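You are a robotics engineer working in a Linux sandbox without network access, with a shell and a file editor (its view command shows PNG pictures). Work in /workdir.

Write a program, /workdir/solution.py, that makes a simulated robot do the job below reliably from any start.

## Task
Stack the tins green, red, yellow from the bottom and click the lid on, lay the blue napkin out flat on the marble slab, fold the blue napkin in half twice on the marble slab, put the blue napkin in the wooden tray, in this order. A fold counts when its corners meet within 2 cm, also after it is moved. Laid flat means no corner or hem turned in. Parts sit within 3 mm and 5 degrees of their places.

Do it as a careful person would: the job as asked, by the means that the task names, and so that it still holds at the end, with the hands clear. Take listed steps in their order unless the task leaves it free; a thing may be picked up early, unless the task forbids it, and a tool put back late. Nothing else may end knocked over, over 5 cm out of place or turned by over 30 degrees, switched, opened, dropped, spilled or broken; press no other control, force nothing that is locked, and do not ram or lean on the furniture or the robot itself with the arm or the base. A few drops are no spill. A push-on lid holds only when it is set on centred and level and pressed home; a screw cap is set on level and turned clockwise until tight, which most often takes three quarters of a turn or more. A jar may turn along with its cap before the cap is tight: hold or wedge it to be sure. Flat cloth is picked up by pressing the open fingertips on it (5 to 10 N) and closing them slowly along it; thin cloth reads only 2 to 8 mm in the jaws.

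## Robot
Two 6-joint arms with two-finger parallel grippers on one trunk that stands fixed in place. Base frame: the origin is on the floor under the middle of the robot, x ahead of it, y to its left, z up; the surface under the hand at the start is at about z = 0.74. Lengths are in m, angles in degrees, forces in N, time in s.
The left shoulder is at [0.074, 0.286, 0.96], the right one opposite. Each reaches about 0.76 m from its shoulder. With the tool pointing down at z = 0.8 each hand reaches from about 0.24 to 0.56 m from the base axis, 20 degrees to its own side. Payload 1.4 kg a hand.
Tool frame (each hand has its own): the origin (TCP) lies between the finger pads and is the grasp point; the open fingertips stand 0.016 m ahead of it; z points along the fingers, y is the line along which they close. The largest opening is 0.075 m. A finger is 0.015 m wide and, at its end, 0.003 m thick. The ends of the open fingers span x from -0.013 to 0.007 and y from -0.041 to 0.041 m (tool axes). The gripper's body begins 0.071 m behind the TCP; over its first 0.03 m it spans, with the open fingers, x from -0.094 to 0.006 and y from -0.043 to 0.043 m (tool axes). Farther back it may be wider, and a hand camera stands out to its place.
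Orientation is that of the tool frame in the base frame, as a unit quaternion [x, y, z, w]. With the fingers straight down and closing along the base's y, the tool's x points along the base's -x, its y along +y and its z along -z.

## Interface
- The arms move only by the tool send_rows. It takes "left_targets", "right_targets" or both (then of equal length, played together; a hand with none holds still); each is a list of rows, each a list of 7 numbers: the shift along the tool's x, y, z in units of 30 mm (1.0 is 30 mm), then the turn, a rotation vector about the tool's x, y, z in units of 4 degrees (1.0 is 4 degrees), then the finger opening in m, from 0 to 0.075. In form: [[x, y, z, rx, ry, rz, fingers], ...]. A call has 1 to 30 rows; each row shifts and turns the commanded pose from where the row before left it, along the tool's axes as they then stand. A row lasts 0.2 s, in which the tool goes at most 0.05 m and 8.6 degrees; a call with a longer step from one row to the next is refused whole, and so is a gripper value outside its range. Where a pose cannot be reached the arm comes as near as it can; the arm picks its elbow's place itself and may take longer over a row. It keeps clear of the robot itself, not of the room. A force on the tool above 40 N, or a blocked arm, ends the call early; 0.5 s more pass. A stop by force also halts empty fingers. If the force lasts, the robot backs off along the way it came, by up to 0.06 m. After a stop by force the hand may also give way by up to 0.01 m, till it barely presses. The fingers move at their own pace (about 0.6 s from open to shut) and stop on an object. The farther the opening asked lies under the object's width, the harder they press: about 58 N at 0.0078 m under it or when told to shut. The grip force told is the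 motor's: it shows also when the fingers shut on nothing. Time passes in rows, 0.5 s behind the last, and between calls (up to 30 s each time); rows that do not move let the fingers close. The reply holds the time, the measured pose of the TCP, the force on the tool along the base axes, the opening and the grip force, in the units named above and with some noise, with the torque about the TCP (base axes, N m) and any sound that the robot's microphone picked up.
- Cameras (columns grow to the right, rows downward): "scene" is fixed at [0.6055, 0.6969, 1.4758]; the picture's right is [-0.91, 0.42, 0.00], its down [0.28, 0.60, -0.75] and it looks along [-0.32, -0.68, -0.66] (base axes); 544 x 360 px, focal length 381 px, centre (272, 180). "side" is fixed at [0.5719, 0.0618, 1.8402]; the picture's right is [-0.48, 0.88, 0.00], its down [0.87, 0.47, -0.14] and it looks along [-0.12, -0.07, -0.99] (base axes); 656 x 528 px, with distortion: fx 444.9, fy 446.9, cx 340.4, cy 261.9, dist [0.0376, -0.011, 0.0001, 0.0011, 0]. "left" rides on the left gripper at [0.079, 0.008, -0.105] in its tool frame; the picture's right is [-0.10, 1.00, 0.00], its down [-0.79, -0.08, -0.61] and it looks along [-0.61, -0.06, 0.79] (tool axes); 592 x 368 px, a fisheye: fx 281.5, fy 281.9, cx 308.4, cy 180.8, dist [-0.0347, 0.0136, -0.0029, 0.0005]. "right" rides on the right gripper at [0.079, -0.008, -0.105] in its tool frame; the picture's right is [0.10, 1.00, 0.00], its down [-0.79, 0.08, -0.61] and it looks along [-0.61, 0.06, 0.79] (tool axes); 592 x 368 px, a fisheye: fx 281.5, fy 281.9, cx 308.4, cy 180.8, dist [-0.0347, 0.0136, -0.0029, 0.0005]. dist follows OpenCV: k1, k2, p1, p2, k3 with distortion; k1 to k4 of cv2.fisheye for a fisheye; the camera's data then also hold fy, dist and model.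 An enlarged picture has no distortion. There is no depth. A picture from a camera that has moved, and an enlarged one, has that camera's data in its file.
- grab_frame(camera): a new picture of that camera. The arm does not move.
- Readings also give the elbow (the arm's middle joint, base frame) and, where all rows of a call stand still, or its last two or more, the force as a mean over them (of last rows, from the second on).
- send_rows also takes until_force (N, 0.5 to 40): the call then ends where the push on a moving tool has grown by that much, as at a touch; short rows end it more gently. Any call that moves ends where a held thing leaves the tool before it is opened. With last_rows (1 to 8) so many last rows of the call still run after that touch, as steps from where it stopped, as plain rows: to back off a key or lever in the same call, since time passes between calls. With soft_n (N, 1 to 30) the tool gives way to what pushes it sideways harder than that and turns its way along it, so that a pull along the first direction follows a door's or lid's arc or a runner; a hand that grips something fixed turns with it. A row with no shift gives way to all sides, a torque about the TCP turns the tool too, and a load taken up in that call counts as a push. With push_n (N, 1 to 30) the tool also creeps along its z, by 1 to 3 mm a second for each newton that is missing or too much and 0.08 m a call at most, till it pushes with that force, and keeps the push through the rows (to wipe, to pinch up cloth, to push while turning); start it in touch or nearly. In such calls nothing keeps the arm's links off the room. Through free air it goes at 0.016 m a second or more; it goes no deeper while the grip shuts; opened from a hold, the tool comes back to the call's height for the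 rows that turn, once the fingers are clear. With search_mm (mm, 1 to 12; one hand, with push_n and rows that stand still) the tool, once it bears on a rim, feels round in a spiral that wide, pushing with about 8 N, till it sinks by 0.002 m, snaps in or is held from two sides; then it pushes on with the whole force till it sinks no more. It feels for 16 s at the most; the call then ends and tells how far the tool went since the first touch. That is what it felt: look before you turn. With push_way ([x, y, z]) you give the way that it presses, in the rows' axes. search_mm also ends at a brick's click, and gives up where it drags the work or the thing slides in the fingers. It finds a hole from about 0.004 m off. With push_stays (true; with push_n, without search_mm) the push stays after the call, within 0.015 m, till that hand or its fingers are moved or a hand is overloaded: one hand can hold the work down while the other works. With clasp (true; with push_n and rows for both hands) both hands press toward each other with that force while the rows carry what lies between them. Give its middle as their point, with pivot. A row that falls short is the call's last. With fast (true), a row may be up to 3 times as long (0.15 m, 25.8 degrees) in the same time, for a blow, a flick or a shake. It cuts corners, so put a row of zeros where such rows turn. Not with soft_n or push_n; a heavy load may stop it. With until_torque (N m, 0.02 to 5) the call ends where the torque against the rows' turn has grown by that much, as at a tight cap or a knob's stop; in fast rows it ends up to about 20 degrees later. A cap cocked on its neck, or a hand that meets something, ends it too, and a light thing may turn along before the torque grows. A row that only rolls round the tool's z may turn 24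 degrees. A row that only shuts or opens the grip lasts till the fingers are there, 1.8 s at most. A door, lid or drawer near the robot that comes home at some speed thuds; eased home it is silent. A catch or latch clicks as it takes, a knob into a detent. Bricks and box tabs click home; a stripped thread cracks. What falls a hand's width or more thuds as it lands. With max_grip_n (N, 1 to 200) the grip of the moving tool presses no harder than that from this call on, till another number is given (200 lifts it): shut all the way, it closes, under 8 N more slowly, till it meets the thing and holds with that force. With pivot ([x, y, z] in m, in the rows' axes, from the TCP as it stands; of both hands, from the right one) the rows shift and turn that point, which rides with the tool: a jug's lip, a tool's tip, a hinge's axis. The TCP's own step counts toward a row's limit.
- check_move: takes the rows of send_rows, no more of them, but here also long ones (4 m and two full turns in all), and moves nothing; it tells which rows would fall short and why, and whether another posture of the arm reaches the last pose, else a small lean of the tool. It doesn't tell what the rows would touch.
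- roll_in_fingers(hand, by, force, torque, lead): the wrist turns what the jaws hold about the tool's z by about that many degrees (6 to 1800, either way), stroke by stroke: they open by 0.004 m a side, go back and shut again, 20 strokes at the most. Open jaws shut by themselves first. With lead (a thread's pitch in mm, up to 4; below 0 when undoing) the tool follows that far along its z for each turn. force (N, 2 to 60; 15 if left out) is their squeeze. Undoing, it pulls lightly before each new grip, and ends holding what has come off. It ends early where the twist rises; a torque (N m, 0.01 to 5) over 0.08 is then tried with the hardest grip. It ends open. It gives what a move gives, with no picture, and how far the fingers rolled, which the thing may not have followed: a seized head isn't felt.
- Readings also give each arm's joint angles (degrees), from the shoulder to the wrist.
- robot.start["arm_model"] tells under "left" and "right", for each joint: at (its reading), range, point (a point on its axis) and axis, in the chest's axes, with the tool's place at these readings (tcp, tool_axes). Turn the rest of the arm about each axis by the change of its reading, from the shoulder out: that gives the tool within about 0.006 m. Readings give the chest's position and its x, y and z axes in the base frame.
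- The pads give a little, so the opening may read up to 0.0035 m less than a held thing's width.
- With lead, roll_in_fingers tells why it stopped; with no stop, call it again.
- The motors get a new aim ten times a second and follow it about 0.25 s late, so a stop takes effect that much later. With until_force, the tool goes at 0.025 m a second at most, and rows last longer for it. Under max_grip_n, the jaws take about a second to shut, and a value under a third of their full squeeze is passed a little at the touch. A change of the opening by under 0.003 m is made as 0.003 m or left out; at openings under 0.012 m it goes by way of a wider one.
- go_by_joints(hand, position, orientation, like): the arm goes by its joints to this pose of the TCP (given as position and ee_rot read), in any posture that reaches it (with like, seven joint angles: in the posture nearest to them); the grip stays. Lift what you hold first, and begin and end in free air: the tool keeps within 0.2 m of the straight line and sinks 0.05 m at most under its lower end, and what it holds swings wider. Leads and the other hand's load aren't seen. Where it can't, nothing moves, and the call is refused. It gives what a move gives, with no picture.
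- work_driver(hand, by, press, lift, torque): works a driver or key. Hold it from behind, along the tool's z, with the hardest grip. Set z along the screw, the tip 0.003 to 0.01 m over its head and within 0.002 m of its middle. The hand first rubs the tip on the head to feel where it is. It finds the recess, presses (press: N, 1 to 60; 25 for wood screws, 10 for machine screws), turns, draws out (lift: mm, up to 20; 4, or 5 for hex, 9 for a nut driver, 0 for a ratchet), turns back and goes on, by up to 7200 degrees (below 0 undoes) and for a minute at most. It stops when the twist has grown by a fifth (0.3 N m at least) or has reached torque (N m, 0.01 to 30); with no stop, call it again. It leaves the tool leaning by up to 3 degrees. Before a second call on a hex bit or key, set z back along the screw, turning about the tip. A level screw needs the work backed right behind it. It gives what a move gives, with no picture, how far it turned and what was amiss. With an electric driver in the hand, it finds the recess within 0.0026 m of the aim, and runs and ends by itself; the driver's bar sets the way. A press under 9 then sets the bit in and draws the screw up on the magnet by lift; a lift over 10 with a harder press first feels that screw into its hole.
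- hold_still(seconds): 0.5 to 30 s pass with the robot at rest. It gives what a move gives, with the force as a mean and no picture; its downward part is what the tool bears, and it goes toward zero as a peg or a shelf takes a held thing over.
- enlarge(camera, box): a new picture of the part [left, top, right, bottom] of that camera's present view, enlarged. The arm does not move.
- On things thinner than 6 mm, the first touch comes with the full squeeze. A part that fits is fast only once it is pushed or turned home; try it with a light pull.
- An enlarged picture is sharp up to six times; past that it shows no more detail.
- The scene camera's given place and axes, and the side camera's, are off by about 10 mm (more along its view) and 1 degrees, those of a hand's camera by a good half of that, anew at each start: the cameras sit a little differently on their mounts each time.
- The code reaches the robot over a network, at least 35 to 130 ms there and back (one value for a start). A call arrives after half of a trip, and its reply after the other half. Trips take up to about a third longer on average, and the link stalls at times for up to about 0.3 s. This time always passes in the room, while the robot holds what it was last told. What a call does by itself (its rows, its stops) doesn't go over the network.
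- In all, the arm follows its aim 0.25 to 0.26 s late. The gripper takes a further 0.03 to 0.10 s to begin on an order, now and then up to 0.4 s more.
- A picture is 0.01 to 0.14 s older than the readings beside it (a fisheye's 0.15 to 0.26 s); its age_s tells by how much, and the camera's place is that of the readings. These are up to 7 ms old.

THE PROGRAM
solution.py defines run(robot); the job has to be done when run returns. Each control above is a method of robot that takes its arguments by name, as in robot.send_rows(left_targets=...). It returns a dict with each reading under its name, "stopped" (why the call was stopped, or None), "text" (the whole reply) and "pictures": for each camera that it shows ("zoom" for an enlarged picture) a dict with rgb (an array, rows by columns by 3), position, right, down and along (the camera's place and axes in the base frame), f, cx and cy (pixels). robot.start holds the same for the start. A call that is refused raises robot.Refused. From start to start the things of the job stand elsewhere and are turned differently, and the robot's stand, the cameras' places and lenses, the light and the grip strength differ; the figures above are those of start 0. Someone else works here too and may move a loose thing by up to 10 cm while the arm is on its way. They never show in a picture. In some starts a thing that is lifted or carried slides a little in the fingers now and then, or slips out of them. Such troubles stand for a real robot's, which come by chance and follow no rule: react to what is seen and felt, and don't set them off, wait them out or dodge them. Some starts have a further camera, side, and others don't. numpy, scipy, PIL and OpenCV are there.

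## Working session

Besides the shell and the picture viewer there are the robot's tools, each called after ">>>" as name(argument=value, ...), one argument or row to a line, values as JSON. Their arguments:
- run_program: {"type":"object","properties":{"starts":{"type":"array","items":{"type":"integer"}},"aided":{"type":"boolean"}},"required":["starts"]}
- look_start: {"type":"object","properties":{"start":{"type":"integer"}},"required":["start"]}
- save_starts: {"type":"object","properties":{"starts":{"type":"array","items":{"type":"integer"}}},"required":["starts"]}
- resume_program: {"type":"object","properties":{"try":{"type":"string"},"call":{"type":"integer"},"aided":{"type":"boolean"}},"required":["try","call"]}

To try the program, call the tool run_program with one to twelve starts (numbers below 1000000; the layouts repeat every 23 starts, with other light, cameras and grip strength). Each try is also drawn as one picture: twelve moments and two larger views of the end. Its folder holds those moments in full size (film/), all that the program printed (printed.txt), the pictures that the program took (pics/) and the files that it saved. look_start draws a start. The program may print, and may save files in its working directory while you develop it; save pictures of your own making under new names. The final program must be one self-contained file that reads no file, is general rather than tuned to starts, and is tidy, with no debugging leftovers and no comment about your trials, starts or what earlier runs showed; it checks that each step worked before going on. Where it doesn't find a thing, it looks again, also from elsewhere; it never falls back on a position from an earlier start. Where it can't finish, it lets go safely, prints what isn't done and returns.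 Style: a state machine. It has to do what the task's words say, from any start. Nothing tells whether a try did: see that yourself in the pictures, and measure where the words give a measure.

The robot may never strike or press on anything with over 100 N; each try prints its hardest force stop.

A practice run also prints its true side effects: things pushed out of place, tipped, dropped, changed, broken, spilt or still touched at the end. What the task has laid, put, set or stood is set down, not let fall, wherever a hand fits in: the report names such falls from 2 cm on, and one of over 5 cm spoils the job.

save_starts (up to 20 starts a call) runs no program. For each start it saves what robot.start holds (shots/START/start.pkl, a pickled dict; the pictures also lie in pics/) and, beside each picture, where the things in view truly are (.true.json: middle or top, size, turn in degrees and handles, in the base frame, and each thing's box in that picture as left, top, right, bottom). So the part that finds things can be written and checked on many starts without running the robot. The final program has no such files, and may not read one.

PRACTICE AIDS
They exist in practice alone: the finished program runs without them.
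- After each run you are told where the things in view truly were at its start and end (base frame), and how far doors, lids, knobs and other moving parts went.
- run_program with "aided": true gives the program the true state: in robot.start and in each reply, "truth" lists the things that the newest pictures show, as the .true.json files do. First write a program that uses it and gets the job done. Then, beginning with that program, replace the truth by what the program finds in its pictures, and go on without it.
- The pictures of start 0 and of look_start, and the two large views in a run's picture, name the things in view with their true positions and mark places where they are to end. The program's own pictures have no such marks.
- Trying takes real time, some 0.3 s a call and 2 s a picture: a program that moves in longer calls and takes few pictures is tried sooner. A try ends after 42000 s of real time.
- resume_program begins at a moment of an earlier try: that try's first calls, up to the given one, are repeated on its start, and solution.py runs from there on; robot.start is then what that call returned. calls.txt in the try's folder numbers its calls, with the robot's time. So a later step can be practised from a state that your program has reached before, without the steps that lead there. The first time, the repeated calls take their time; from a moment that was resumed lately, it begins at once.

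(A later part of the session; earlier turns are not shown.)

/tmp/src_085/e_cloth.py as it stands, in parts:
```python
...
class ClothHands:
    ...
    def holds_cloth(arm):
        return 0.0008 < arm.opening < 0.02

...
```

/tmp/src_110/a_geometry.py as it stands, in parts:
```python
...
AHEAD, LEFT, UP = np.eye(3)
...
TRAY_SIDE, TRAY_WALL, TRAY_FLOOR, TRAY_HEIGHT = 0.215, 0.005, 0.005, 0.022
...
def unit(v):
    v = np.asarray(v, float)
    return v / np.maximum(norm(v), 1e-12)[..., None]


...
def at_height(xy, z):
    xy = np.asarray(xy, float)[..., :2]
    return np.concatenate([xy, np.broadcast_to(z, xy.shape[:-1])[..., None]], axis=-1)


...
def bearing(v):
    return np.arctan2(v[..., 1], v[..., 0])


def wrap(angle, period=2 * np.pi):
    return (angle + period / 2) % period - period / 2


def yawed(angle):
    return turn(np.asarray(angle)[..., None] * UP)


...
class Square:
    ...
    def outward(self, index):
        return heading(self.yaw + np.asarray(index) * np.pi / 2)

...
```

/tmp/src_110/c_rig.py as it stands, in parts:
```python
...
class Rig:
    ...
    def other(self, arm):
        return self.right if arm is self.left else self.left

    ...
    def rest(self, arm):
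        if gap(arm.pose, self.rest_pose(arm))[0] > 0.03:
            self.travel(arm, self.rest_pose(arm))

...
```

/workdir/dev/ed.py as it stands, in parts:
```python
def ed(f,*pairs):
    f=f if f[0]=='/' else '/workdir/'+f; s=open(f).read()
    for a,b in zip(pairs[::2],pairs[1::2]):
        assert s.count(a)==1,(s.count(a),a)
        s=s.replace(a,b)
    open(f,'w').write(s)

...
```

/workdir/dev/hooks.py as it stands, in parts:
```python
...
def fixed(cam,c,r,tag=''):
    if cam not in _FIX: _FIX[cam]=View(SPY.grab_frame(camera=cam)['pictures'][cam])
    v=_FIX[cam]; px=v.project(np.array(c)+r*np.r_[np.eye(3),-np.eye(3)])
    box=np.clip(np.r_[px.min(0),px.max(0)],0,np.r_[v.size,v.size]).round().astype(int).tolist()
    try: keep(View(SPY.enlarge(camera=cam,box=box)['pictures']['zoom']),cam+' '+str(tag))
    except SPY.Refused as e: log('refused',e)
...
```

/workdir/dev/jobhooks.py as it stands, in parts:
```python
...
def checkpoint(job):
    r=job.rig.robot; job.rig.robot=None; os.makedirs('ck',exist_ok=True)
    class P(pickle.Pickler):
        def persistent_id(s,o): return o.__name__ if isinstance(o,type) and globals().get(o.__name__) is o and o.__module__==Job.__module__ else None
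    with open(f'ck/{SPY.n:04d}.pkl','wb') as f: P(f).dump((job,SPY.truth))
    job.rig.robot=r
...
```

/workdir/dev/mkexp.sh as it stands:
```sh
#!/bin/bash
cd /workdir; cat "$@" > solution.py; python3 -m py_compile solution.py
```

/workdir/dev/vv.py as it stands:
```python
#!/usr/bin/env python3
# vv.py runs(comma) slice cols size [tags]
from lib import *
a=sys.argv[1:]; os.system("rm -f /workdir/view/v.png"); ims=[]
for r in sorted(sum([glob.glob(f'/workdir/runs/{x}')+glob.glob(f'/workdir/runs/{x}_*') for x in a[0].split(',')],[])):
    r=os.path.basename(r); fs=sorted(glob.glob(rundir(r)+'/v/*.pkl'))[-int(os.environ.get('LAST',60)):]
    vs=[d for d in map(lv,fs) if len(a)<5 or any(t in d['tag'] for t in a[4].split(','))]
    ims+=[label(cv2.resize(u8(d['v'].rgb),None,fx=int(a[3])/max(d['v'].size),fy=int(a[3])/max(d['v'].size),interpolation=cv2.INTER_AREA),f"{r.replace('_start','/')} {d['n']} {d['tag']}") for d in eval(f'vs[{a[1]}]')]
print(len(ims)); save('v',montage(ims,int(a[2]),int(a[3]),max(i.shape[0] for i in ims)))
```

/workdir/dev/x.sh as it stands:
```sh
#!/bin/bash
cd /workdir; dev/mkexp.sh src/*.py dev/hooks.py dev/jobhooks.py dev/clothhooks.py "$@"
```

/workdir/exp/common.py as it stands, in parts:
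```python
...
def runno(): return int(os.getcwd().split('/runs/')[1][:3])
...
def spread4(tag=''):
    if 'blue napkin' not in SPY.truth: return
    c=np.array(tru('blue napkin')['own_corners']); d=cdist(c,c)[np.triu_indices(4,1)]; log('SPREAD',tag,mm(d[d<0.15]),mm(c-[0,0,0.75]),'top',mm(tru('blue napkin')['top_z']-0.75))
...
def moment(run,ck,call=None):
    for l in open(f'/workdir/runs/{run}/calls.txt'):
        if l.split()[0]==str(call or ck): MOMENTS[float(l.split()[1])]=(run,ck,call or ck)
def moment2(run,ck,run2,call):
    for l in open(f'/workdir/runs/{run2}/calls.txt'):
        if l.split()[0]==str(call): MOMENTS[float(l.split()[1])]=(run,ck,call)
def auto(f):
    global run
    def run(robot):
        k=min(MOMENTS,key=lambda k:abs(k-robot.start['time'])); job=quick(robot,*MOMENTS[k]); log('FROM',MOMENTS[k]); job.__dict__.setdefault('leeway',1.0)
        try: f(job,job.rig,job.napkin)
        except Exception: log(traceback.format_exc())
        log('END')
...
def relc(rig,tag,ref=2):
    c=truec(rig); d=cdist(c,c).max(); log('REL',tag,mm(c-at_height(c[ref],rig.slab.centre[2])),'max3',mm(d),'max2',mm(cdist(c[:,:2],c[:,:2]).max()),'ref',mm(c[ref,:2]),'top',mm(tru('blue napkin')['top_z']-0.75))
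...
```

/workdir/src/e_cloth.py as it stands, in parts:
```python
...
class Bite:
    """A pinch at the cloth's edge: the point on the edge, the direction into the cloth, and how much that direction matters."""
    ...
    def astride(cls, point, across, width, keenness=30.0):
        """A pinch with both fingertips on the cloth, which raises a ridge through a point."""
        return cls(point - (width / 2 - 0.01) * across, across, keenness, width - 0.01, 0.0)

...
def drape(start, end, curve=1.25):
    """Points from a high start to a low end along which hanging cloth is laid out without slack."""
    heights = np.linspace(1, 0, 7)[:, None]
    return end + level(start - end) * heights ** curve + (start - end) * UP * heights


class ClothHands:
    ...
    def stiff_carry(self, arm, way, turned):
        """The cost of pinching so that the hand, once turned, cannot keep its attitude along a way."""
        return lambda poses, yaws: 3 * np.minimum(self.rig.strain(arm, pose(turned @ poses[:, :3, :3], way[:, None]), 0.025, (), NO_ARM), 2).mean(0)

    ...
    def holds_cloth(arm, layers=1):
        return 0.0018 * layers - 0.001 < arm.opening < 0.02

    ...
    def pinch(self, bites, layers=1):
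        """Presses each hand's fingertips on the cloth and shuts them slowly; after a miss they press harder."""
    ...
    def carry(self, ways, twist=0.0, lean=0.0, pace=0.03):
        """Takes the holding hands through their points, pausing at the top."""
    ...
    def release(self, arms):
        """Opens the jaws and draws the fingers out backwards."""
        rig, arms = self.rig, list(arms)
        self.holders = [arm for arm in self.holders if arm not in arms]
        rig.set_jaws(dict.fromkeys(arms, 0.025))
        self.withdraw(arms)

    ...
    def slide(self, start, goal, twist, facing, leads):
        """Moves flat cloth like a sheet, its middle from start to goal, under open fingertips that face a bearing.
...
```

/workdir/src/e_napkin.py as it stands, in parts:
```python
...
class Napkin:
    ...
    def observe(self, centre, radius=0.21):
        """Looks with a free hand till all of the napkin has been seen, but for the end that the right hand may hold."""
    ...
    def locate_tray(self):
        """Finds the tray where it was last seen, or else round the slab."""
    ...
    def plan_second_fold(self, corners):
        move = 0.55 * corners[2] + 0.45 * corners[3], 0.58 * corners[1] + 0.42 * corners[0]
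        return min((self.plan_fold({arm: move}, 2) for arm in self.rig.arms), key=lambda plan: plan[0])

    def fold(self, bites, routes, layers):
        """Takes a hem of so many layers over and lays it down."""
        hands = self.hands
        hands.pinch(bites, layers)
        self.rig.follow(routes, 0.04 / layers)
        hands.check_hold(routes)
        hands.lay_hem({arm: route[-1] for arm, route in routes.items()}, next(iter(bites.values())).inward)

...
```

View /workdir/view/v.png

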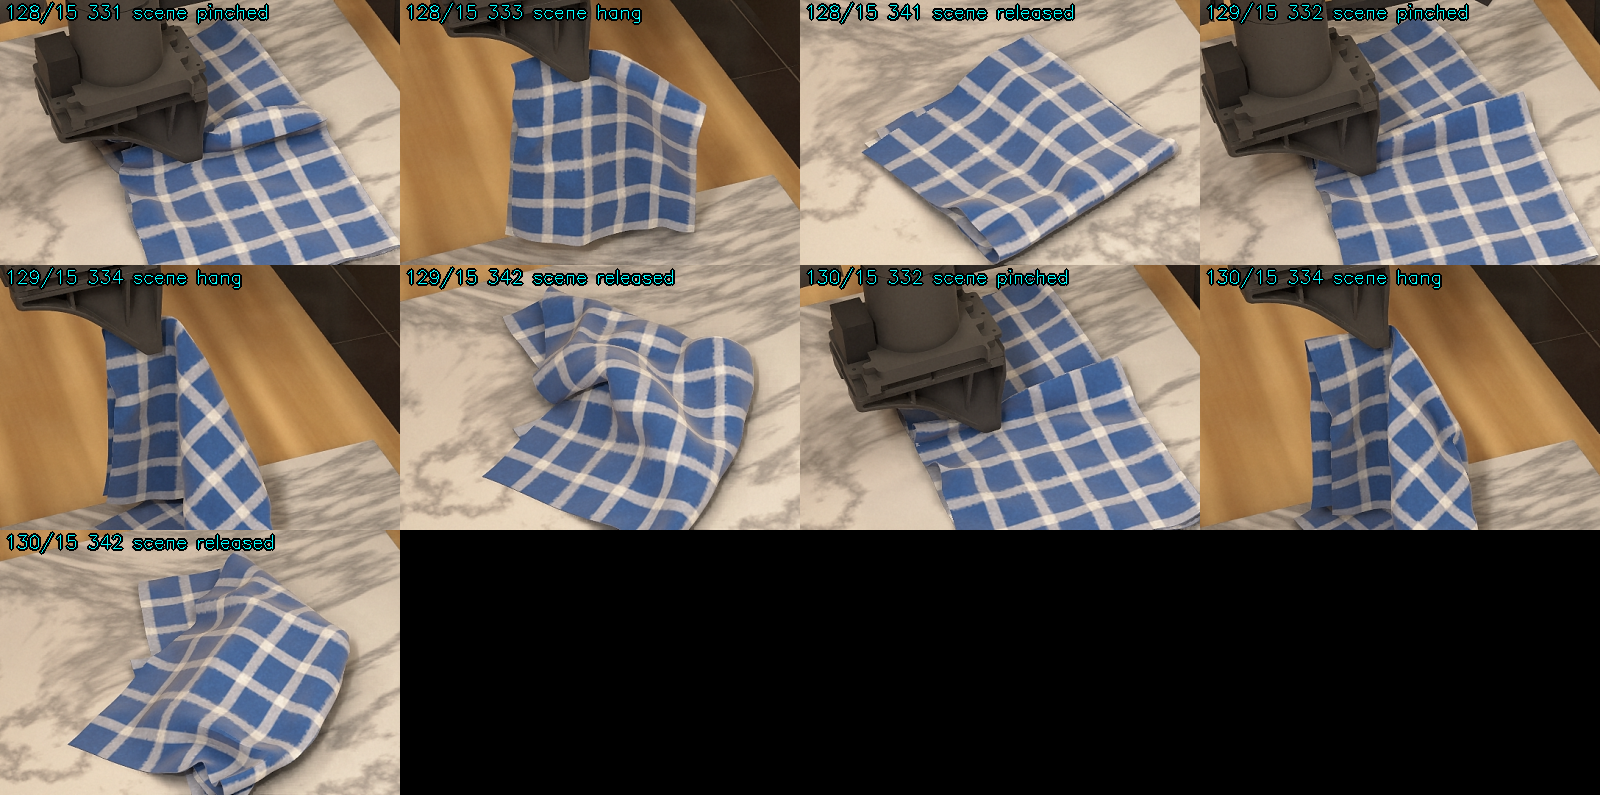

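```bash
cd /workdir; python3 - <<'EOF'
import sys; sys.path.insert(0,'dev')
from ed import *
ed('src/e_cloth.py',"return 0.0018 * layers - 0.001 < arm.opening < 0.02","return 0.0008 < arm.opening < 0.02")
EOF
cat dev/ed.py; grep -n "0.0008 <" src/e_cloth.py
cat > exp/k.py <<'EOF'
moment('121_start15',322)
def f(job,rig,n):
    r=runno(); h=n.hands; c=n.cloth.corners; mid=c.mean(0); R,L=(c[0]+c[1])/2,(c[2]+c[3])/2; al=unit(L-R); ac=np.cross(al,UP)
    if r==131:
        n.swatches=[]
        for a in rig.arms: rig.rest(a)
        _,b,ro=n.plan_second_fold(c); n.fold(b,ro,2); n.observe(mid,0.2); relc(rig,'folded'); fixed('scene',n.cloth.centre,0.12,'released'); return
    if r==132:
        goal=rig.slab.centre-0.08*LEFT
        h.slide(mid,goal,wrap(-bearing(al),np.pi),bearing(al),[0.0,0.02,-0.02]); n.observe(goal,0.2); spread4('turned'); fixed('scene',goal,0.15,'turned'); checkpoint(job)
auto(f)
EOF
dev/x.sh exp/common.py exp/k.py
```

```text
def ed(f,*pairs):
    f=f if f[0]=='/' else '/workdir/'+f; s=open(f).read()
    for a,b in zip(pairs[::2],pairs[1::2]):
        assert s.count(a)==1,(s.count(a),a)
        s=s.replace(a,b)
    open(f,'w').write(s)

def cut(f,a,b,new=''):
    f='/workdir/'+f; s=open(f).read(); i=s.index(a); j=s.index(b,i) if b else len(s); open(f,'w').write(s[:i]+new+s[j:])
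123:        return 0.0008 < arm.opening < 0.02
```

>>> resume_program(
  try="121_start15",
  call=322,
  aided=true,
)

```text
start 15: the program ran to its end; ended at 474 s after 19 calls; force stops 0; side effects: none; picture: runs/131_start15/film.png
truly, at the start (base frame, m): green tiffin tin middle [0.295, 0.54, 0.763], turned -90.0 degrees; red tiffin tin middle [0.307, 0.056, 0.763], turned -113.0 degrees; yellow tiffin tin middle [0.277, 0.66, 0.763], turned 119.0 degrees; tiffin lid middle [0.272, -0.083, 0.754], turned 131.0 degrees; blue napkin middle [0.556, 0.024, 0.76], its own corners [[0.559, 0.053, 0.741], [0.631, -0.002, 0.742], [0.59, 0.061, 0.778], [0.464, 0.024, 0.741]], 21% lying open; marble slab top [0.41, 0.29, 0.75], turned -90.0 degrees; lunch tray top [0.468, 0.6, 0.745], turned -89.0 degrees; wooden tray middle [0.468, 0.6, 0.751], turned -89.0 degrees
truly, at the end (base frame, m): green tiffin tin middle [0.295, 0.54, 0.763], turned -90.0 degrees; red tiffin tin middle [0.295, 0.541, 0.803], turned -43.0 degrees; yellow tiffin tin middle [0.295, 0.542, 0.843], turned 121.0 degrees; tiffin lid middle [0.295, 0.542, 0.874], turned -148.0 degrees; blue napkin middle [0.373, 0.208, 0.754], its own corners [[0.444, 0.144, 0.757], [0.452, 0.131, 0.763], [0.452, 0.141, 0.752], [0.445, 0.139, 0.752]], 26% lying open; marble slab top [0.41, 0.29, 0.75], turned -90.0 degrees; lunch tray top [0.468, 0.6, 0.745], turned -89.0 degrees
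```

>>> resume_program(
  try="121_start15",
  call=322,
  aided=true,
)

```text
start 15: the program ran to its end; ended at 466 s after 13 calls; force stops 0; side effects: none; picture: runs/132_start15/film.png
truly, at the start (base frame, m): green tiffin tin middle [0.295, 0.54, 0.763], turned -90.0 degrees; red tiffin tin middle [0.307, 0.056, 0.763], turned -113.0 degrees; yellow tiffin tin middle [0.277, 0.66, 0.763], turned 119.0 degrees; tiffin lid middle [0.272, -0.083, 0.754], turned 131.0 degrees; blue napkin middle [0.556, 0.024, 0.76], its own corners [[0.559, 0.053, 0.741], [0.631, -0.002, 0.742], [0.59, 0.061, 0.778], [0.464, 0.024, 0.741]], 21% lying open; marble slab top [0.41, 0.29, 0.75], turned -90.0 degrees; lunch tray top [0.468, 0.6, 0.745], turned -89.0 degrees; wooden tray middle [0.468, 0.6, 0.751], turned -89.0 degrees
truly, at the end (base frame, m): green tiffin tin middle [0.295, 0.54, 0.763], turned -90.0 degrees; red tiffin tin middle [0.295, 0.541, 0.803], turned -43.0 degrees; yellow tiffin tin middle [0.295, 0.542, 0.843], turned 121.0 degrees; tiffin lid middle [0.295, 0.542, 0.874], turned -148.0 degrees; blue napkin middle [0.404, 0.212, 0.752], its own corners [[0.249, 0.291, 0.751], [0.252, 0.292, 0.751], [0.559, 0.283, 0.754], [0.56, 0.276, 0.752]], 49% lying open; marble slab top [0.41, 0.29, 0.75], turned -90.0 degrees; lunch tray top [0.468, 0.6, 0.745], turned -89.0 degrees; wooden tray middle [0.468, 0.6, 0.751], turned -89.0 degrees
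```

```bash
cd /workdir; for r in 131 132; do cat runs/${r}_start15/log.txt | cut -c1-220; done; cd dev; python3 vv.py 131,132 : 4 400 scene
```

```text
04:57:31
[322 446s 0r] FROM ('121_start15', 322, 322)
[332 459s 18r]   drawn [('left', 1.8, [4, -21, 2], 'yaw 3 z [ 0.01 -0.09 -1.  ]')]
[336 470s 52r] SPREAD released [16, 10, 7, 15, 15, 7] [[444, 144, 7], [452, 131, 13], [452, 141, 2], [445, 139, 2]] top 17
[339 474s 55r]   seen f 1 share 0.27 hem [0.16] open 0.26
[339 474s 55r] REL folded [[-8, 3, 7], [0, -10, 13], [0, 0, 2], [-7, -2, 2]] max3 16 max2 15 ref [453, 143] top 17
[341 474s 56r] END
04:58:56
[322 446s 0r] FROM ('121_start15', 322, 322)
[333 465s 40r]   seen f 1 share 0.53 hem [0.162] open 0.49
[333 465s 40r] SPREAD turned [3, 7] [[249, 291, 1], [252, 292, 1], [559, 283, 4], [560, 276, 2]] top 9
[335 465s 41r] END
2
```

View /workdir/view/v.png

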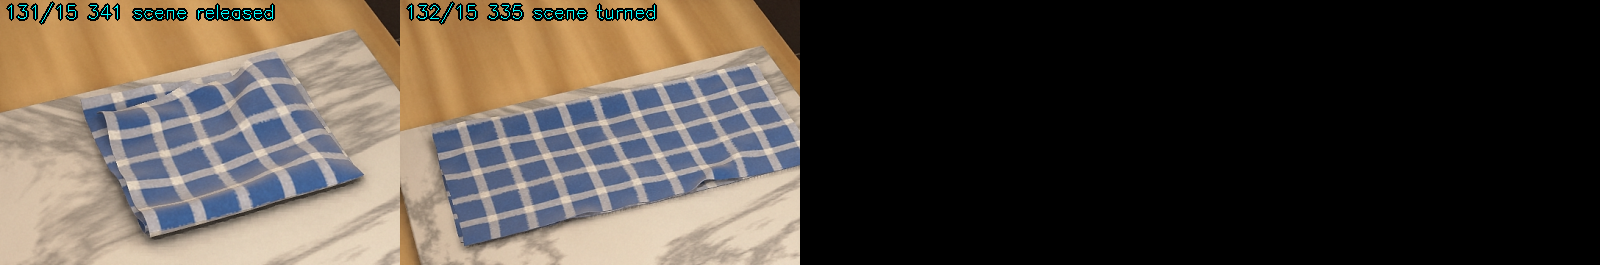

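```bash
cd /workdir; cat > exp/k.py <<'EOF'
moment('132_start15',335)
def f(job,rig,n):
    r=runno(); h=n.hands; c=n.cloth.corners; mid=c.mean(0); R,L=(c[0]+c[1])/2,(c[2]+c[3])/2; al=unit(L-R); ac=np.cross(al,UP)
    half,width,taut={133:(0.058,0.072,0.003),134:(0.058,0.044,0.003),135:(0.04,0.075,0.003)}[r]
    sides={rig.left:half*al,rig.right:-half*al}; relc(rig,'flat')
    h.pinch({a:Bite.astride(mid+s,ac,width) for a,s in sides.items()}); relc(rig,'pinched'); fixed('scene',mid,0.12,'pinched')
    sides={a:s*(1+taut/half) for a,s in sides.items()}
    h.carry({a:[a.tip+0.05*UP,mid+s+[0.06,0,0.15],mid+s+[0.13,0,0.15]] for a,s in sides.items()}); spread4('hang'); fixed('scene',mid+[0.13,0,0.08],0.12,'hang')
    way=drape(mid+[0.13,0,0.13],mid+[-0.1,0,0.015],1.1)
    h.carry({a:way+s for a,s in sides.items()},0,0.9); spread4('laid')
    h.release(sides); n.observe(mid,0.2); fixed('scene',n.cloth.centre,0.1,'released'); relc(rig,'folded')
    job.folds=2; checkpoint(job)
auto(f)
EOF
dev/x.sh exp/common.py exp/k.py
```

```text
(no output)
```

>>> resume_program(
  try="132_start15",
  call=335,
  aided=true,
)

```text
start 15: the program ran to its end; ended at 512 s after 24 calls; force stops 0; side effects: none; picture: runs/133_start15/film.png
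truly, at the start (base frame, m): green tiffin tin middle [0.295, 0.54, 0.763], turned -90.0 degrees; red tiffin tin middle [0.307, 0.056, 0.763], turned -113.0 degrees; yellow tiffin tin middle [0.277, 0.66, 0.763], turned 119.0 degrees; tiffin lid middle [0.272, -0.083, 0.754], turned 131.0 degrees; blue napkin middle [0.556, 0.024, 0.76], its own corners [[0.559, 0.053, 0.741], [0.631, -0.002, 0.742], [0.59, 0.061, 0.778], [0.464, 0.024, 0.741]], 21% lying open; marble slab top [0.41, 0.29, 0.75], turned -90.0 degrees; lunch tray top [0.468, 0.6, 0.745], turned -89.0 degrees; wooden tray middle [0.468, 0.6, 0.751], turned -89.0 degrees
truly, at the end (base frame, m): green tiffin tin middle [0.295, 0.54, 0.763], turned -90.0 degrees; red tiffin tin middle [0.295, 0.541, 0.803], turned -43.0 degrees; yellow tiffin tin middle [0.295, 0.542, 0.843], turned 121.0 degrees; tiffin lid middle [0.295, 0.542, 0.874], turned -148.0 degrees; blue napkin middle [0.356, 0.212, 0.754], its own corners [[0.432, 0.284, 0.753], [0.424, 0.285, 0.752], [0.423, 0.298, 0.754], [0.435, 0.281, 0.754]], 26% lying open; marble slab top [0.41, 0.29, 0.75], turned -90.0 degrees; lunch tray top [0.468, 0.6, 0.745], turned -89.0 degrees; wooden tray middle [0.468, 0.6, 0.751], turned -89.0 degrees
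```

>>> resume_program(
  try="132_start15",
  call=335,
  aided=true,
)

```text
start 15: the program ran to its end; ended at 511 s after 24 calls; force stops 0; side effects: none; picture: runs/134_start15/film.png
truly, at the start (base frame, m): green tiffin tin middle [0.295, 0.54, 0.763], turned -90.0 degrees; red tiffin tin middle [0.307, 0.056, 0.763], turned -113.0 degrees; yellow tiffin tin middle [0.277, 0.66, 0.763], turned 119.0 degrees; tiffin lid middle [0.272, -0.083, 0.754], turned 131.0 degrees; blue napkin middle [0.556, 0.024, 0.76], its own corners [[0.559, 0.053, 0.741], [0.631, -0.002, 0.742], [0.59, 0.061, 0.778], [0.464, 0.024, 0.741]], 21% lying open; marble slab top [0.41, 0.29, 0.75], turned -90.0 degrees; lunch tray top [0.468, 0.6, 0.745], turned -89.0 degrees; wooden tray middle [0.468, 0.6, 0.751], turned -89.0 degrees
truly, at the end (base frame, m): green tiffin tin middle [0.295, 0.54, 0.763], turned -90.0 degrees; red tiffin tin middle [0.295, 0.541, 0.803], turned -43.0 degrees; yellow tiffin tin middle [0.295, 0.542, 0.843], turned 121.0 degrees; tiffin lid middle [0.295, 0.542, 0.874], turned -148.0 degrees; blue napkin middle [0.372, 0.2, 0.755], its own corners [[0.447, 0.246, 0.751], [0.432, 0.284, 0.751], [0.435, 0.293, 0.753], [0.47, 0.236, 0.753]], 29% lying open; marble slab top [0.41, 0.29, 0.75], turned -90.0 degrees; lunch tray top [0.468, 0.6, 0.745], turned -89.0 degrees; wooden tray middle [0.468, 0.6, 0.751], turned -89.0 degrees
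```

>>> resume_program(
  try="132_start15",
  call=335,
  aided=true,
)

```text
start 15: the program ran to its end; ended at 516 s after 24 calls; force stops 0; side effects: none; picture: runs/135_start15/film.png
truly, at the start (base frame, m): green tiffin tin middle [0.295, 0.54, 0.763], turned -90.0 degrees; red tiffin tin middle [0.307, 0.056, 0.763], turned -113.0 degrees; yellow tiffin tin middle [0.277, 0.66, 0.763], turned 119.0 degrees; tiffin lid middle [0.272, -0.083, 0.754], turned 131.0 degrees; blue napkin middle [0.556, 0.024, 0.76], its own corners [[0.559, 0.053, 0.741], [0.631, -0.002, 0.742], [0.59, 0.061, 0.778], [0.464, 0.024, 0.741]], 21% lying open; marble slab top [0.41, 0.29, 0.75], turned -90.0 degrees; lunch tray top [0.468, 0.6, 0.745], turned -89.0 degrees; wooden tray middle [0.468, 0.6, 0.751], turned -89.0 degrees
truly, at the end (base frame, m): green tiffin tin middle [0.295, 0.54, 0.763], turned -90.0 degrees; red tiffin tin middle [0.295, 0.541, 0.803], turned -43.0 degrees; yellow tiffin tin middle [0.295, 0.542, 0.843], turned 121.0 degrees; tiffin lid middle [0.295, 0.542, 0.874], turned -148.0 degrees; blue napkin middle [0.351, 0.216, 0.753], its own corners [[0.432, 0.284, 0.751], [0.417, 0.287, 0.752], [0.421, 0.299, 0.755], [0.432, 0.286, 0.752]], 27% lying open; marble slab top [0.41, 0.29, 0.75], turned -90.0 degrees; lunch tray top [0.468, 0.6, 0.745], turned -89.0 degrees
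```

```bash
cd /workdir; for r in 133 134 135; do cat runs/${r}_start15/log.txt | cut -c1-220; done; cd dev; python3 vv.py 133,134,135 : 3 400 scene
```

```text
05:01:29
[335 466s 0r] FROM ('132_start15', 335, 335)
[335 466s 0r] REL flat [[-310, 8, 1], [-307, 9, 1], [0, 0, 4], [1, -7, 2]] max3 311 max2 311 ref [560, 285] top 9
[345 489s 44r]   drawn [('left', 2.8, [-1, -6, 6], 'yaw -91 z [-0.01 -0.59 -0.8 ]'), ('right', 2.4, [-1, 5, 4], 'yaw 89 z [ 0.01  0.58 -0.81]')]
[345 489s 44r] REL pinched [[-243, 5, 1], [-241, 6, 1], [0, 0, 4], [9, -12, 3]] max3 253 max2 253 ref [525, 291] top 30
[349 494s 74r] SPREAD hang [6, 31, 20, 28, 20, 21] [[544, 276, 14], [543, 277, 20], [565, 286, 34], [562, 270, 21]] top 174
[352 499s 101r] SPREAD laid [8, 17, 4, 13, 12, 21] [[432, 284, 3], [424, 285, 2], [422, 298, 5], [435, 281, 4]] top 43
[352 499s 101r]   release at [2.4, 2.4]
[358 511s 118r]   seen f 1 share 0.29 hem [0.181] open 0.26
[359 511s 118r] REL folded [[9, -14, 3], [1, -13, 2], [0, 0, 4], [12, -17, 4]] max3 21 max2 21 ref [424, 300] top 32
[359 511s 118r] END
05:03:57
[335 466s 0r] FROM ('132_start15', 335, 335)
[335 466s 0r] REL flat [[-310, 8, 1], [-307, 9, 1], [0, 0, 4], [1, -7, 2]] max3 311 max2 311 ref [560, 285] top 9
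[345 488s 40r]   drawn [('left', 8.8, [1, -5, 6], 'yaw -91 z [-0.01 -0.58 -0.81]'), ('right', 2.1, [-1, 4, 4], 'yaw 89 z [ 0.01  0.58 -0.82]')]
[345 488s 40r] REL pinched [[-277, 4, 1], [-274, 5, 1], [0, 0, 5], [3, -8, 2]] max3 280 max2 280 ref [543, 290] top 18
[349 493s 65r] SPREAD hang [58, 101, 53, 47, 28, 54] [[480, 229, 1], [517, 273, 4], [558, 290, 19], [530, 248, 1]] top 163
[352 498s 89r] SPREAD laid [41, 48, 24, 9, 61, 66] [[448, 246, 1], [433, 284, 1], [436, 292, 3], [470, 236, 3]] top 39
[352 498s 89r]   release at [8.8, 2.1]
[358 510s 111r]   seen f 1 share 0.32 hem [0.175] open 0.29
[359 510s 111r] REL folded [[12, -47, 1], [-3, -9, 1], [0, 0, 3], [35, -57, 3]] max3 67 max2 67 ref [436, 295] top 29
[359 510s 112r] END
05:06:21
[335 466s 0r] FROM ('132_start15', 335, 335)
[335 466s 0r] REL flat [[-310, 8, 1], [-307, 9, 1], [0, 0, 4], [1, -7, 2]] max3 311 max2 311 ref [560, 285] top 9
[345 490s 64r]   drawn [('left', 7.0, [-3, -8, 4], 'yaw 89 z [-0.01 -0.41 -0.91]'), ('right', 2.8, [0, 4, 4], 'yaw 89 z [ 0.01  0.67 -0.74]')]
[345 490s 64r] REL pinched [[-247, -8, 1], [-244, -7, 1], [0, 0, 5], [9, -11, 3]] max3 256 max2 256 ref [523, 290] top 31
[349 495s 101r] SPREAD hang [10, 29, 17, 24, 17, 19] [[527, 280, 12], [527, 281, 22], [545, 294, 30], [543, 280, 17]] top 176
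[352 500s 132r] SPREAD laid [15, 20, 2, 13, 15, 18] [[432, 285, 1], [417, 288, 2], [420, 300, 5], [432, 287, 2]] top 47
[352 500s 132r]   release at [2.4, 2.8]
[358 516s 156r]   seen f 1 share 0.28 hem [0.16] open 0.27
[359 516s 157r] REL folded [[11, -15, 1], [-4, -12, 2], [0, 0, 5], [11, -13, 2]] max3 19 max2 19 ref [422, 301] top 22
[359 516s 157r] END
9
```

View /workdir/view/v.png

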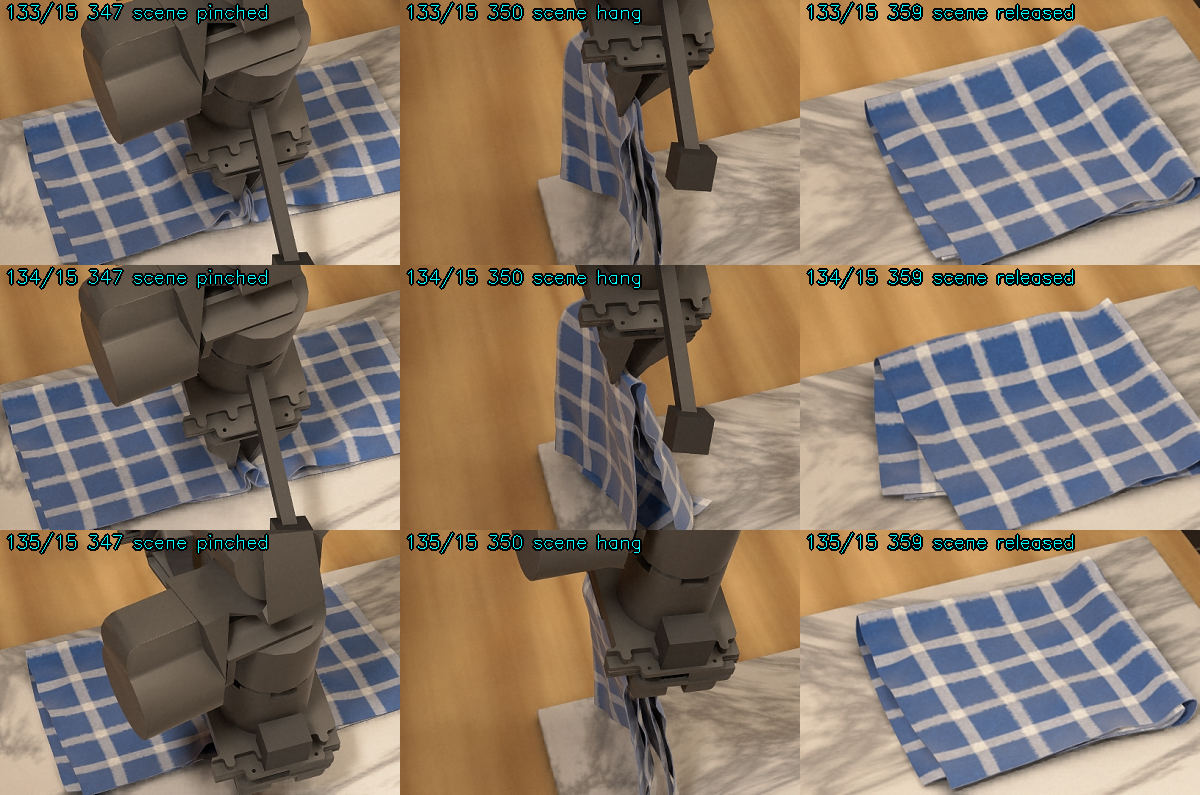

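```bash
cd /workdir; grep -n "TRAY_\|NAPKIN_SIDE" src/a_geometry.py; cat > exp/k.py <<'EOF'
moment2('121_start15',322,'131_start15',341)
def f(job,rig,n):
    r=runno(); h=n.hands; n.observe(np.array([0.375,0.21,0.75]),0.13); n.locate_tray(); checkpoint(job); relc(rig,'before')
    tray=rig.tray; c=n.cloth.corners; arm=rig.left; mid=c.mean(0)
    if r==136: edge,inward,depth=(c[2]+c[3])/2,unit(c[1]-c[2]),0.022
    if r==137: edge,inward,depth=0.7*c[1]+0.3*c[2],unit(c[0]-c[1]),0.032
    if r==138: edge,inward,depth=0.55*c[0]+0.45*c[3],unit(c[1]-c[0]),0.032
    onward = max(tray.outward(np.arange(4)), key=lambda out: out @ (tray.centre - rig.slab.centre))
    twist = wrap(bearing(onward) - bearing(-inward))
    end = at_height(tray.centre + yawed(twist)@(edge-mid) - 0.008 * onward, rig.table + TRAY_FLOOR + 0.01)
    if r>136: end=end-0.02*onward+0.01*UP
    way = end + np.array([[-0.26, 0.025], [-0.2, 0.045], [-0.14, 0.055], [-0.09, 0.05], [-0.045, 0.035], [0, 0]]) @ [onward, UP]
    bite = Bite(edge, inward, 20.0, depth, np.radians(8), h.stiff_carry(arm, way, yawed(twist)))
    rig.rest(rig.other(arm)); h.pinch({arm: bite}); relc(rig,'pinched'); fixed('scene',mid,0.1,'pinched')
    h.carry({arm: [arm.tip + 0.02 * UP - 0.02 * inward, *way]}, twist, 0.0, 0.015); relc(rig,'carried')
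    h.release([arm]); n.observe(tray.centre, 0.16); relc(rig,'laid'); fixed('scene',tray.centre,0.1,'laid')
auto(f)
EOF
dev/x.sh exp/common.py exp/k.py
```

```text
33:NAPKIN_SIDE, FOLD_TOLERANCE = 0.31, 0.013
34:TRAY_SIDE, TRAY_WALL, TRAY_FLOOR, TRAY_HEIGHT = 0.215, 0.005, 0.005, 0.022
```

>>> resume_program(
  try="131_start15",
  call=341,
  aided=true,
)

```text
start 15: the program ran to its end; ended at 513 s after 25 calls; force stops 0; side effects: none; picture: runs/136_start15/film.png
truly, at the start (base frame, m): green tiffin tin middle [0.295, 0.54, 0.763], turned -90.0 degrees; red tiffin tin middle [0.307, 0.056, 0.763], turned -113.0 degrees; yellow tiffin tin middle [0.277, 0.66, 0.763], turned 119.0 degrees; tiffin lid middle [0.272, -0.083, 0.754], turned 131.0 degrees; blue napkin middle [0.556, 0.024, 0.76], its own corners [[0.559, 0.053, 0.741], [0.631, -0.002, 0.742], [0.59, 0.061, 0.778], [0.464, 0.024, 0.741]], 21% lying open; marble slab top [0.41, 0.29, 0.75], turned -90.0 degrees; lunch tray top [0.468, 0.6, 0.745], turned -89.0 degrees; wooden tray middle [0.468, 0.6, 0.751], turned -89.0 degrees
truly, at the end (base frame, m): green tiffin tin middle [0.295, 0.54, 0.763], turned -90.0 degrees; red tiffin tin middle [0.295, 0.541, 0.803], turned -43.0 degrees; yellow tiffin tin middle [0.295, 0.542, 0.843], turned 121.0 degrees; tiffin lid middle [0.295, 0.542, 0.874], turned -148.0 degrees; blue napkin middle [0.462, 0.601, 0.748], its own corners [[0.534, 0.536, 0.75], [0.534, 0.523, 0.758], [0.534, 0.523, 0.747], [0.528, 0.521, 0.747]], 26% lying open; marble slab top [0.41, 0.29, 0.75], turned -90.0 degrees; lunch tray top [0.468, 0.6, 0.745], turned -89.0 degrees; wooden tray middle [0.468, 0.6, 0.751], turned -89.0 degrees
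```

>>> resume_program(
  try="131_start15",
  call=341,
  aided=true,
)

```text
start 15: the program ran to its end; ended at 516 s after 26 calls; force stops 0; side effects: none; picture: runs/137_start15/film.png
truly, at the start (base frame, m): green tiffin tin middle [0.295, 0.54, 0.763], turned -90.0 degrees; red tiffin tin middle [0.307, 0.056, 0.763], turned -113.0 degrees; yellow tiffin tin middle [0.277, 0.66, 0.763], turned 119.0 degrees; tiffin lid middle [0.272, -0.083, 0.754], turned 131.0 degrees; blue napkin middle [0.556, 0.024, 0.76], its own corners [[0.559, 0.053, 0.741], [0.631, -0.002, 0.742], [0.59, 0.061, 0.778], [0.464, 0.024, 0.741]], 21% lying open; marble slab top [0.41, 0.29, 0.75], turned -90.0 degrees; lunch tray top [0.468, 0.6, 0.745], turned -89.0 degrees; wooden tray middle [0.468, 0.6, 0.751], turned -89.0 degrees
truly, at the end (base frame, m): green tiffin tin middle [0.295, 0.54, 0.763], turned -90.0 degrees; red tiffin tin middle [0.295, 0.541, 0.803], turned -43.0 degrees; yellow tiffin tin middle [0.295, 0.542, 0.843], turned 121.0 degrees; tiffin lid middle [0.295, 0.542, 0.874], turned -148.0 degrees; blue napkin middle [0.471, 0.521, 0.755], its own corners [[0.529, 0.662, 0.75], [0.538, 0.661, 0.753], [0.556, 0.422, 0.754], [0.55, 0.418, 0.752]], 36% lying open; marble slab top [0.41, 0.29, 0.75], turned -90.0 degrees; lunch tray top [0.468, 0.6, 0.745], turned -89.0 degrees
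```

>>> resume_program(
  try="131_start15",
  call=341,
  aided=true,
)

```text
start 15: the program ran to its end; ended at 520 s after 32 calls; force stops 0; side effects: none; picture: runs/138_start15/film.png
truly, at the start (base frame, m): green tiffin tin middle [0.295, 0.54, 0.763], turned -90.0 degrees; red tiffin tin middle [0.307, 0.056, 0.763], turned -113.0 degrees; yellow tiffin tin middle [0.277, 0.66, 0.763], turned 119.0 degrees; tiffin lid middle [0.272, -0.083, 0.754], turned 131.0 degrees; blue napkin middle [0.556, 0.024, 0.76], its own corners [[0.559, 0.053, 0.741], [0.631, -0.002, 0.742], [0.59, 0.061, 0.778], [0.464, 0.024, 0.741]], 21% lying open; marble slab top [0.41, 0.29, 0.75], turned -90.0 degrees; lunch tray top [0.468, 0.6, 0.745], turned -89.0 degrees; wooden tray middle [0.468, 0.6, 0.751], turned -89.0 degrees
truly, at the end (base frame, m): green tiffin tin middle [0.295, 0.54, 0.763], turned -90.0 degrees; red tiffin tin middle [0.295, 0.541, 0.803], turned -43.0 degrees; yellow tiffin tin middle [0.295, 0.542, 0.843], turned 121.0 degrees; tiffin lid middle [0.295, 0.542, 0.874], turned -148.0 degrees; blue napkin middle [0.439, 0.549, 0.753], its own corners [[0.391, 0.523, 0.758], [0.382, 0.508, 0.767], [0.437, 0.412, 0.755], [0.432, 0.414, 0.752]], 31% lying open; marble slab top [0.41, 0.29, 0.75], turned -90.0 degrees; lunch tray top [0.468, 0.6, 0.745], turned -89.0 degrees; wooden tray middle [0.468, 0.6, 0.751], turned -89.0 degrees
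```

```bash
cd /workdir; for r in 136 137 138; do cat runs/${r}_start15/log.txt | cut -c1-220; done; cd dev; python3 vv.py 136,137,138 : 3 400 scene
```

```text
05:11:47
[341 474s 0r] FROM ('121_start15', 322, 341)
[344 477s 3r]   seen f 1 share 0.27 hem [0.16] open 0.26
[347 482s 7r] REL before [[-8, 3, 7], [0, -10, 13], [0, 0, 2], [-7, -2, 2]] max3 16 max2 15 ref [453, 143] top 17
[353 492s 32r]   drawn [('left', 3.2, [3, -17, 4], 'yaw 2 z [ 0.31 -0.13 -0.94]')]
[353 492s 32r] REL pinched [[-4, 6, 6], [0, -6, 13], [0, 0, 2], [-6, -2, 2]] max3 14 max2 13 ref [451, 135] top 14
[357 502s 71r] REL carried [[-1, 13, 0], [0, 0, 8], [0, 0, -3], [-6, -2, -3]] max3 16 max2 16 ref [534, 525] top 16
[357 502s 71r]   release at [2.8]
[365 512s 86r]   seen f 2 share 0.27 hem [0.158] open 0.26
[365 512s 86r] REL laid [[0, 13, 0], [0, 0, 8], [0, 0, -3], [-6, -2, -3]] max3 16 max2 16 ref [534, 525] top 10
[366 512s 86r] END
05:13:44
[341 474s 0r] FROM ('121_start15', 322, 341)
[344 477s 3r]   seen f 1 share 0.27 hem [0.16] open 0.26
[347 482s 7r] REL before [[-8, 3, 7], [0, -10, 13], [0, 0, 2], [-7, -2, 2]] max3 16 max2 15 ref [453, 143] top 17
[353 494s 21r]   drawn [('left', 2.8, [-19, -7, 7], 'yaw -87 z [-0.11 -0.5  -0.86]')]
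[353 494s 21r] REL pinched [[-9, 6, 19], [-3, -2, 19], [0, 0, 3], [-6, -2, 2]] max3 19 max2 11 ref [439, 140] top 19
[358 505s 70r] REL carried [[-26, 230, 23], [-19, 233, 24], [0, 0, 4], [-6, -4, 2]] max3 238 max2 237 ref [556, 424] top 32
[358 505s 70r]   release at [2.4]
[366 516s 83r]   seen f 2 share 0.36 hem [0.133] open 0.36
[366 516s 83r] REL laid [[-27, 240, 0], [-18, 239, 3], [0, 0, 4], [-6, -4, 2]] max3 245 max2 245 ref [556, 424] top 31
[367 516s 83r] END
05:15:38
[341 474s 0r] FROM ('121_start15', 322, 341)
[344 477s 3r]   seen f 1 share 0.27 hem [0.16] open 0.26
[347 482s 7r] REL before [[-8, 3, 7], [0, -10, 13], [0, 0, 2], [-7, -2, 2]] max3 16 max2 15 ref [453, 143] top 17
[353 492s 30r]   drawn [('left', 1.4, [19, 6, 4], 'yaw 84 z [ 0.15  0.21 -0.97]')]
[353 492s 30r] REL pinched [[-12, -3, 7], [-1, -11, 13], [0, 0, 2], [-6, -2, 2]] max3 16 max2 14 ref [463, 148] top 38
[358 503s 106r] REL carried [[-46, 113, 8], [-55, 96, 17], [0, 0, 5], [-5, 2, 2]] max3 122 max2 122 ref [437, 414] top 47
[358 503s 106r]   release at [1.4]
[372 520s 141r]   seen f 4 share 0.34 hem [0.] open 0.31
[372 520s 141r] REL laid [[-46, 111, 8], [-55, 96, 17], [0, 0, 5], [-5, 2, 2]] max3 120 max2 120 ref [437, 414] top 27
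[373 520s 142r] END
6
```

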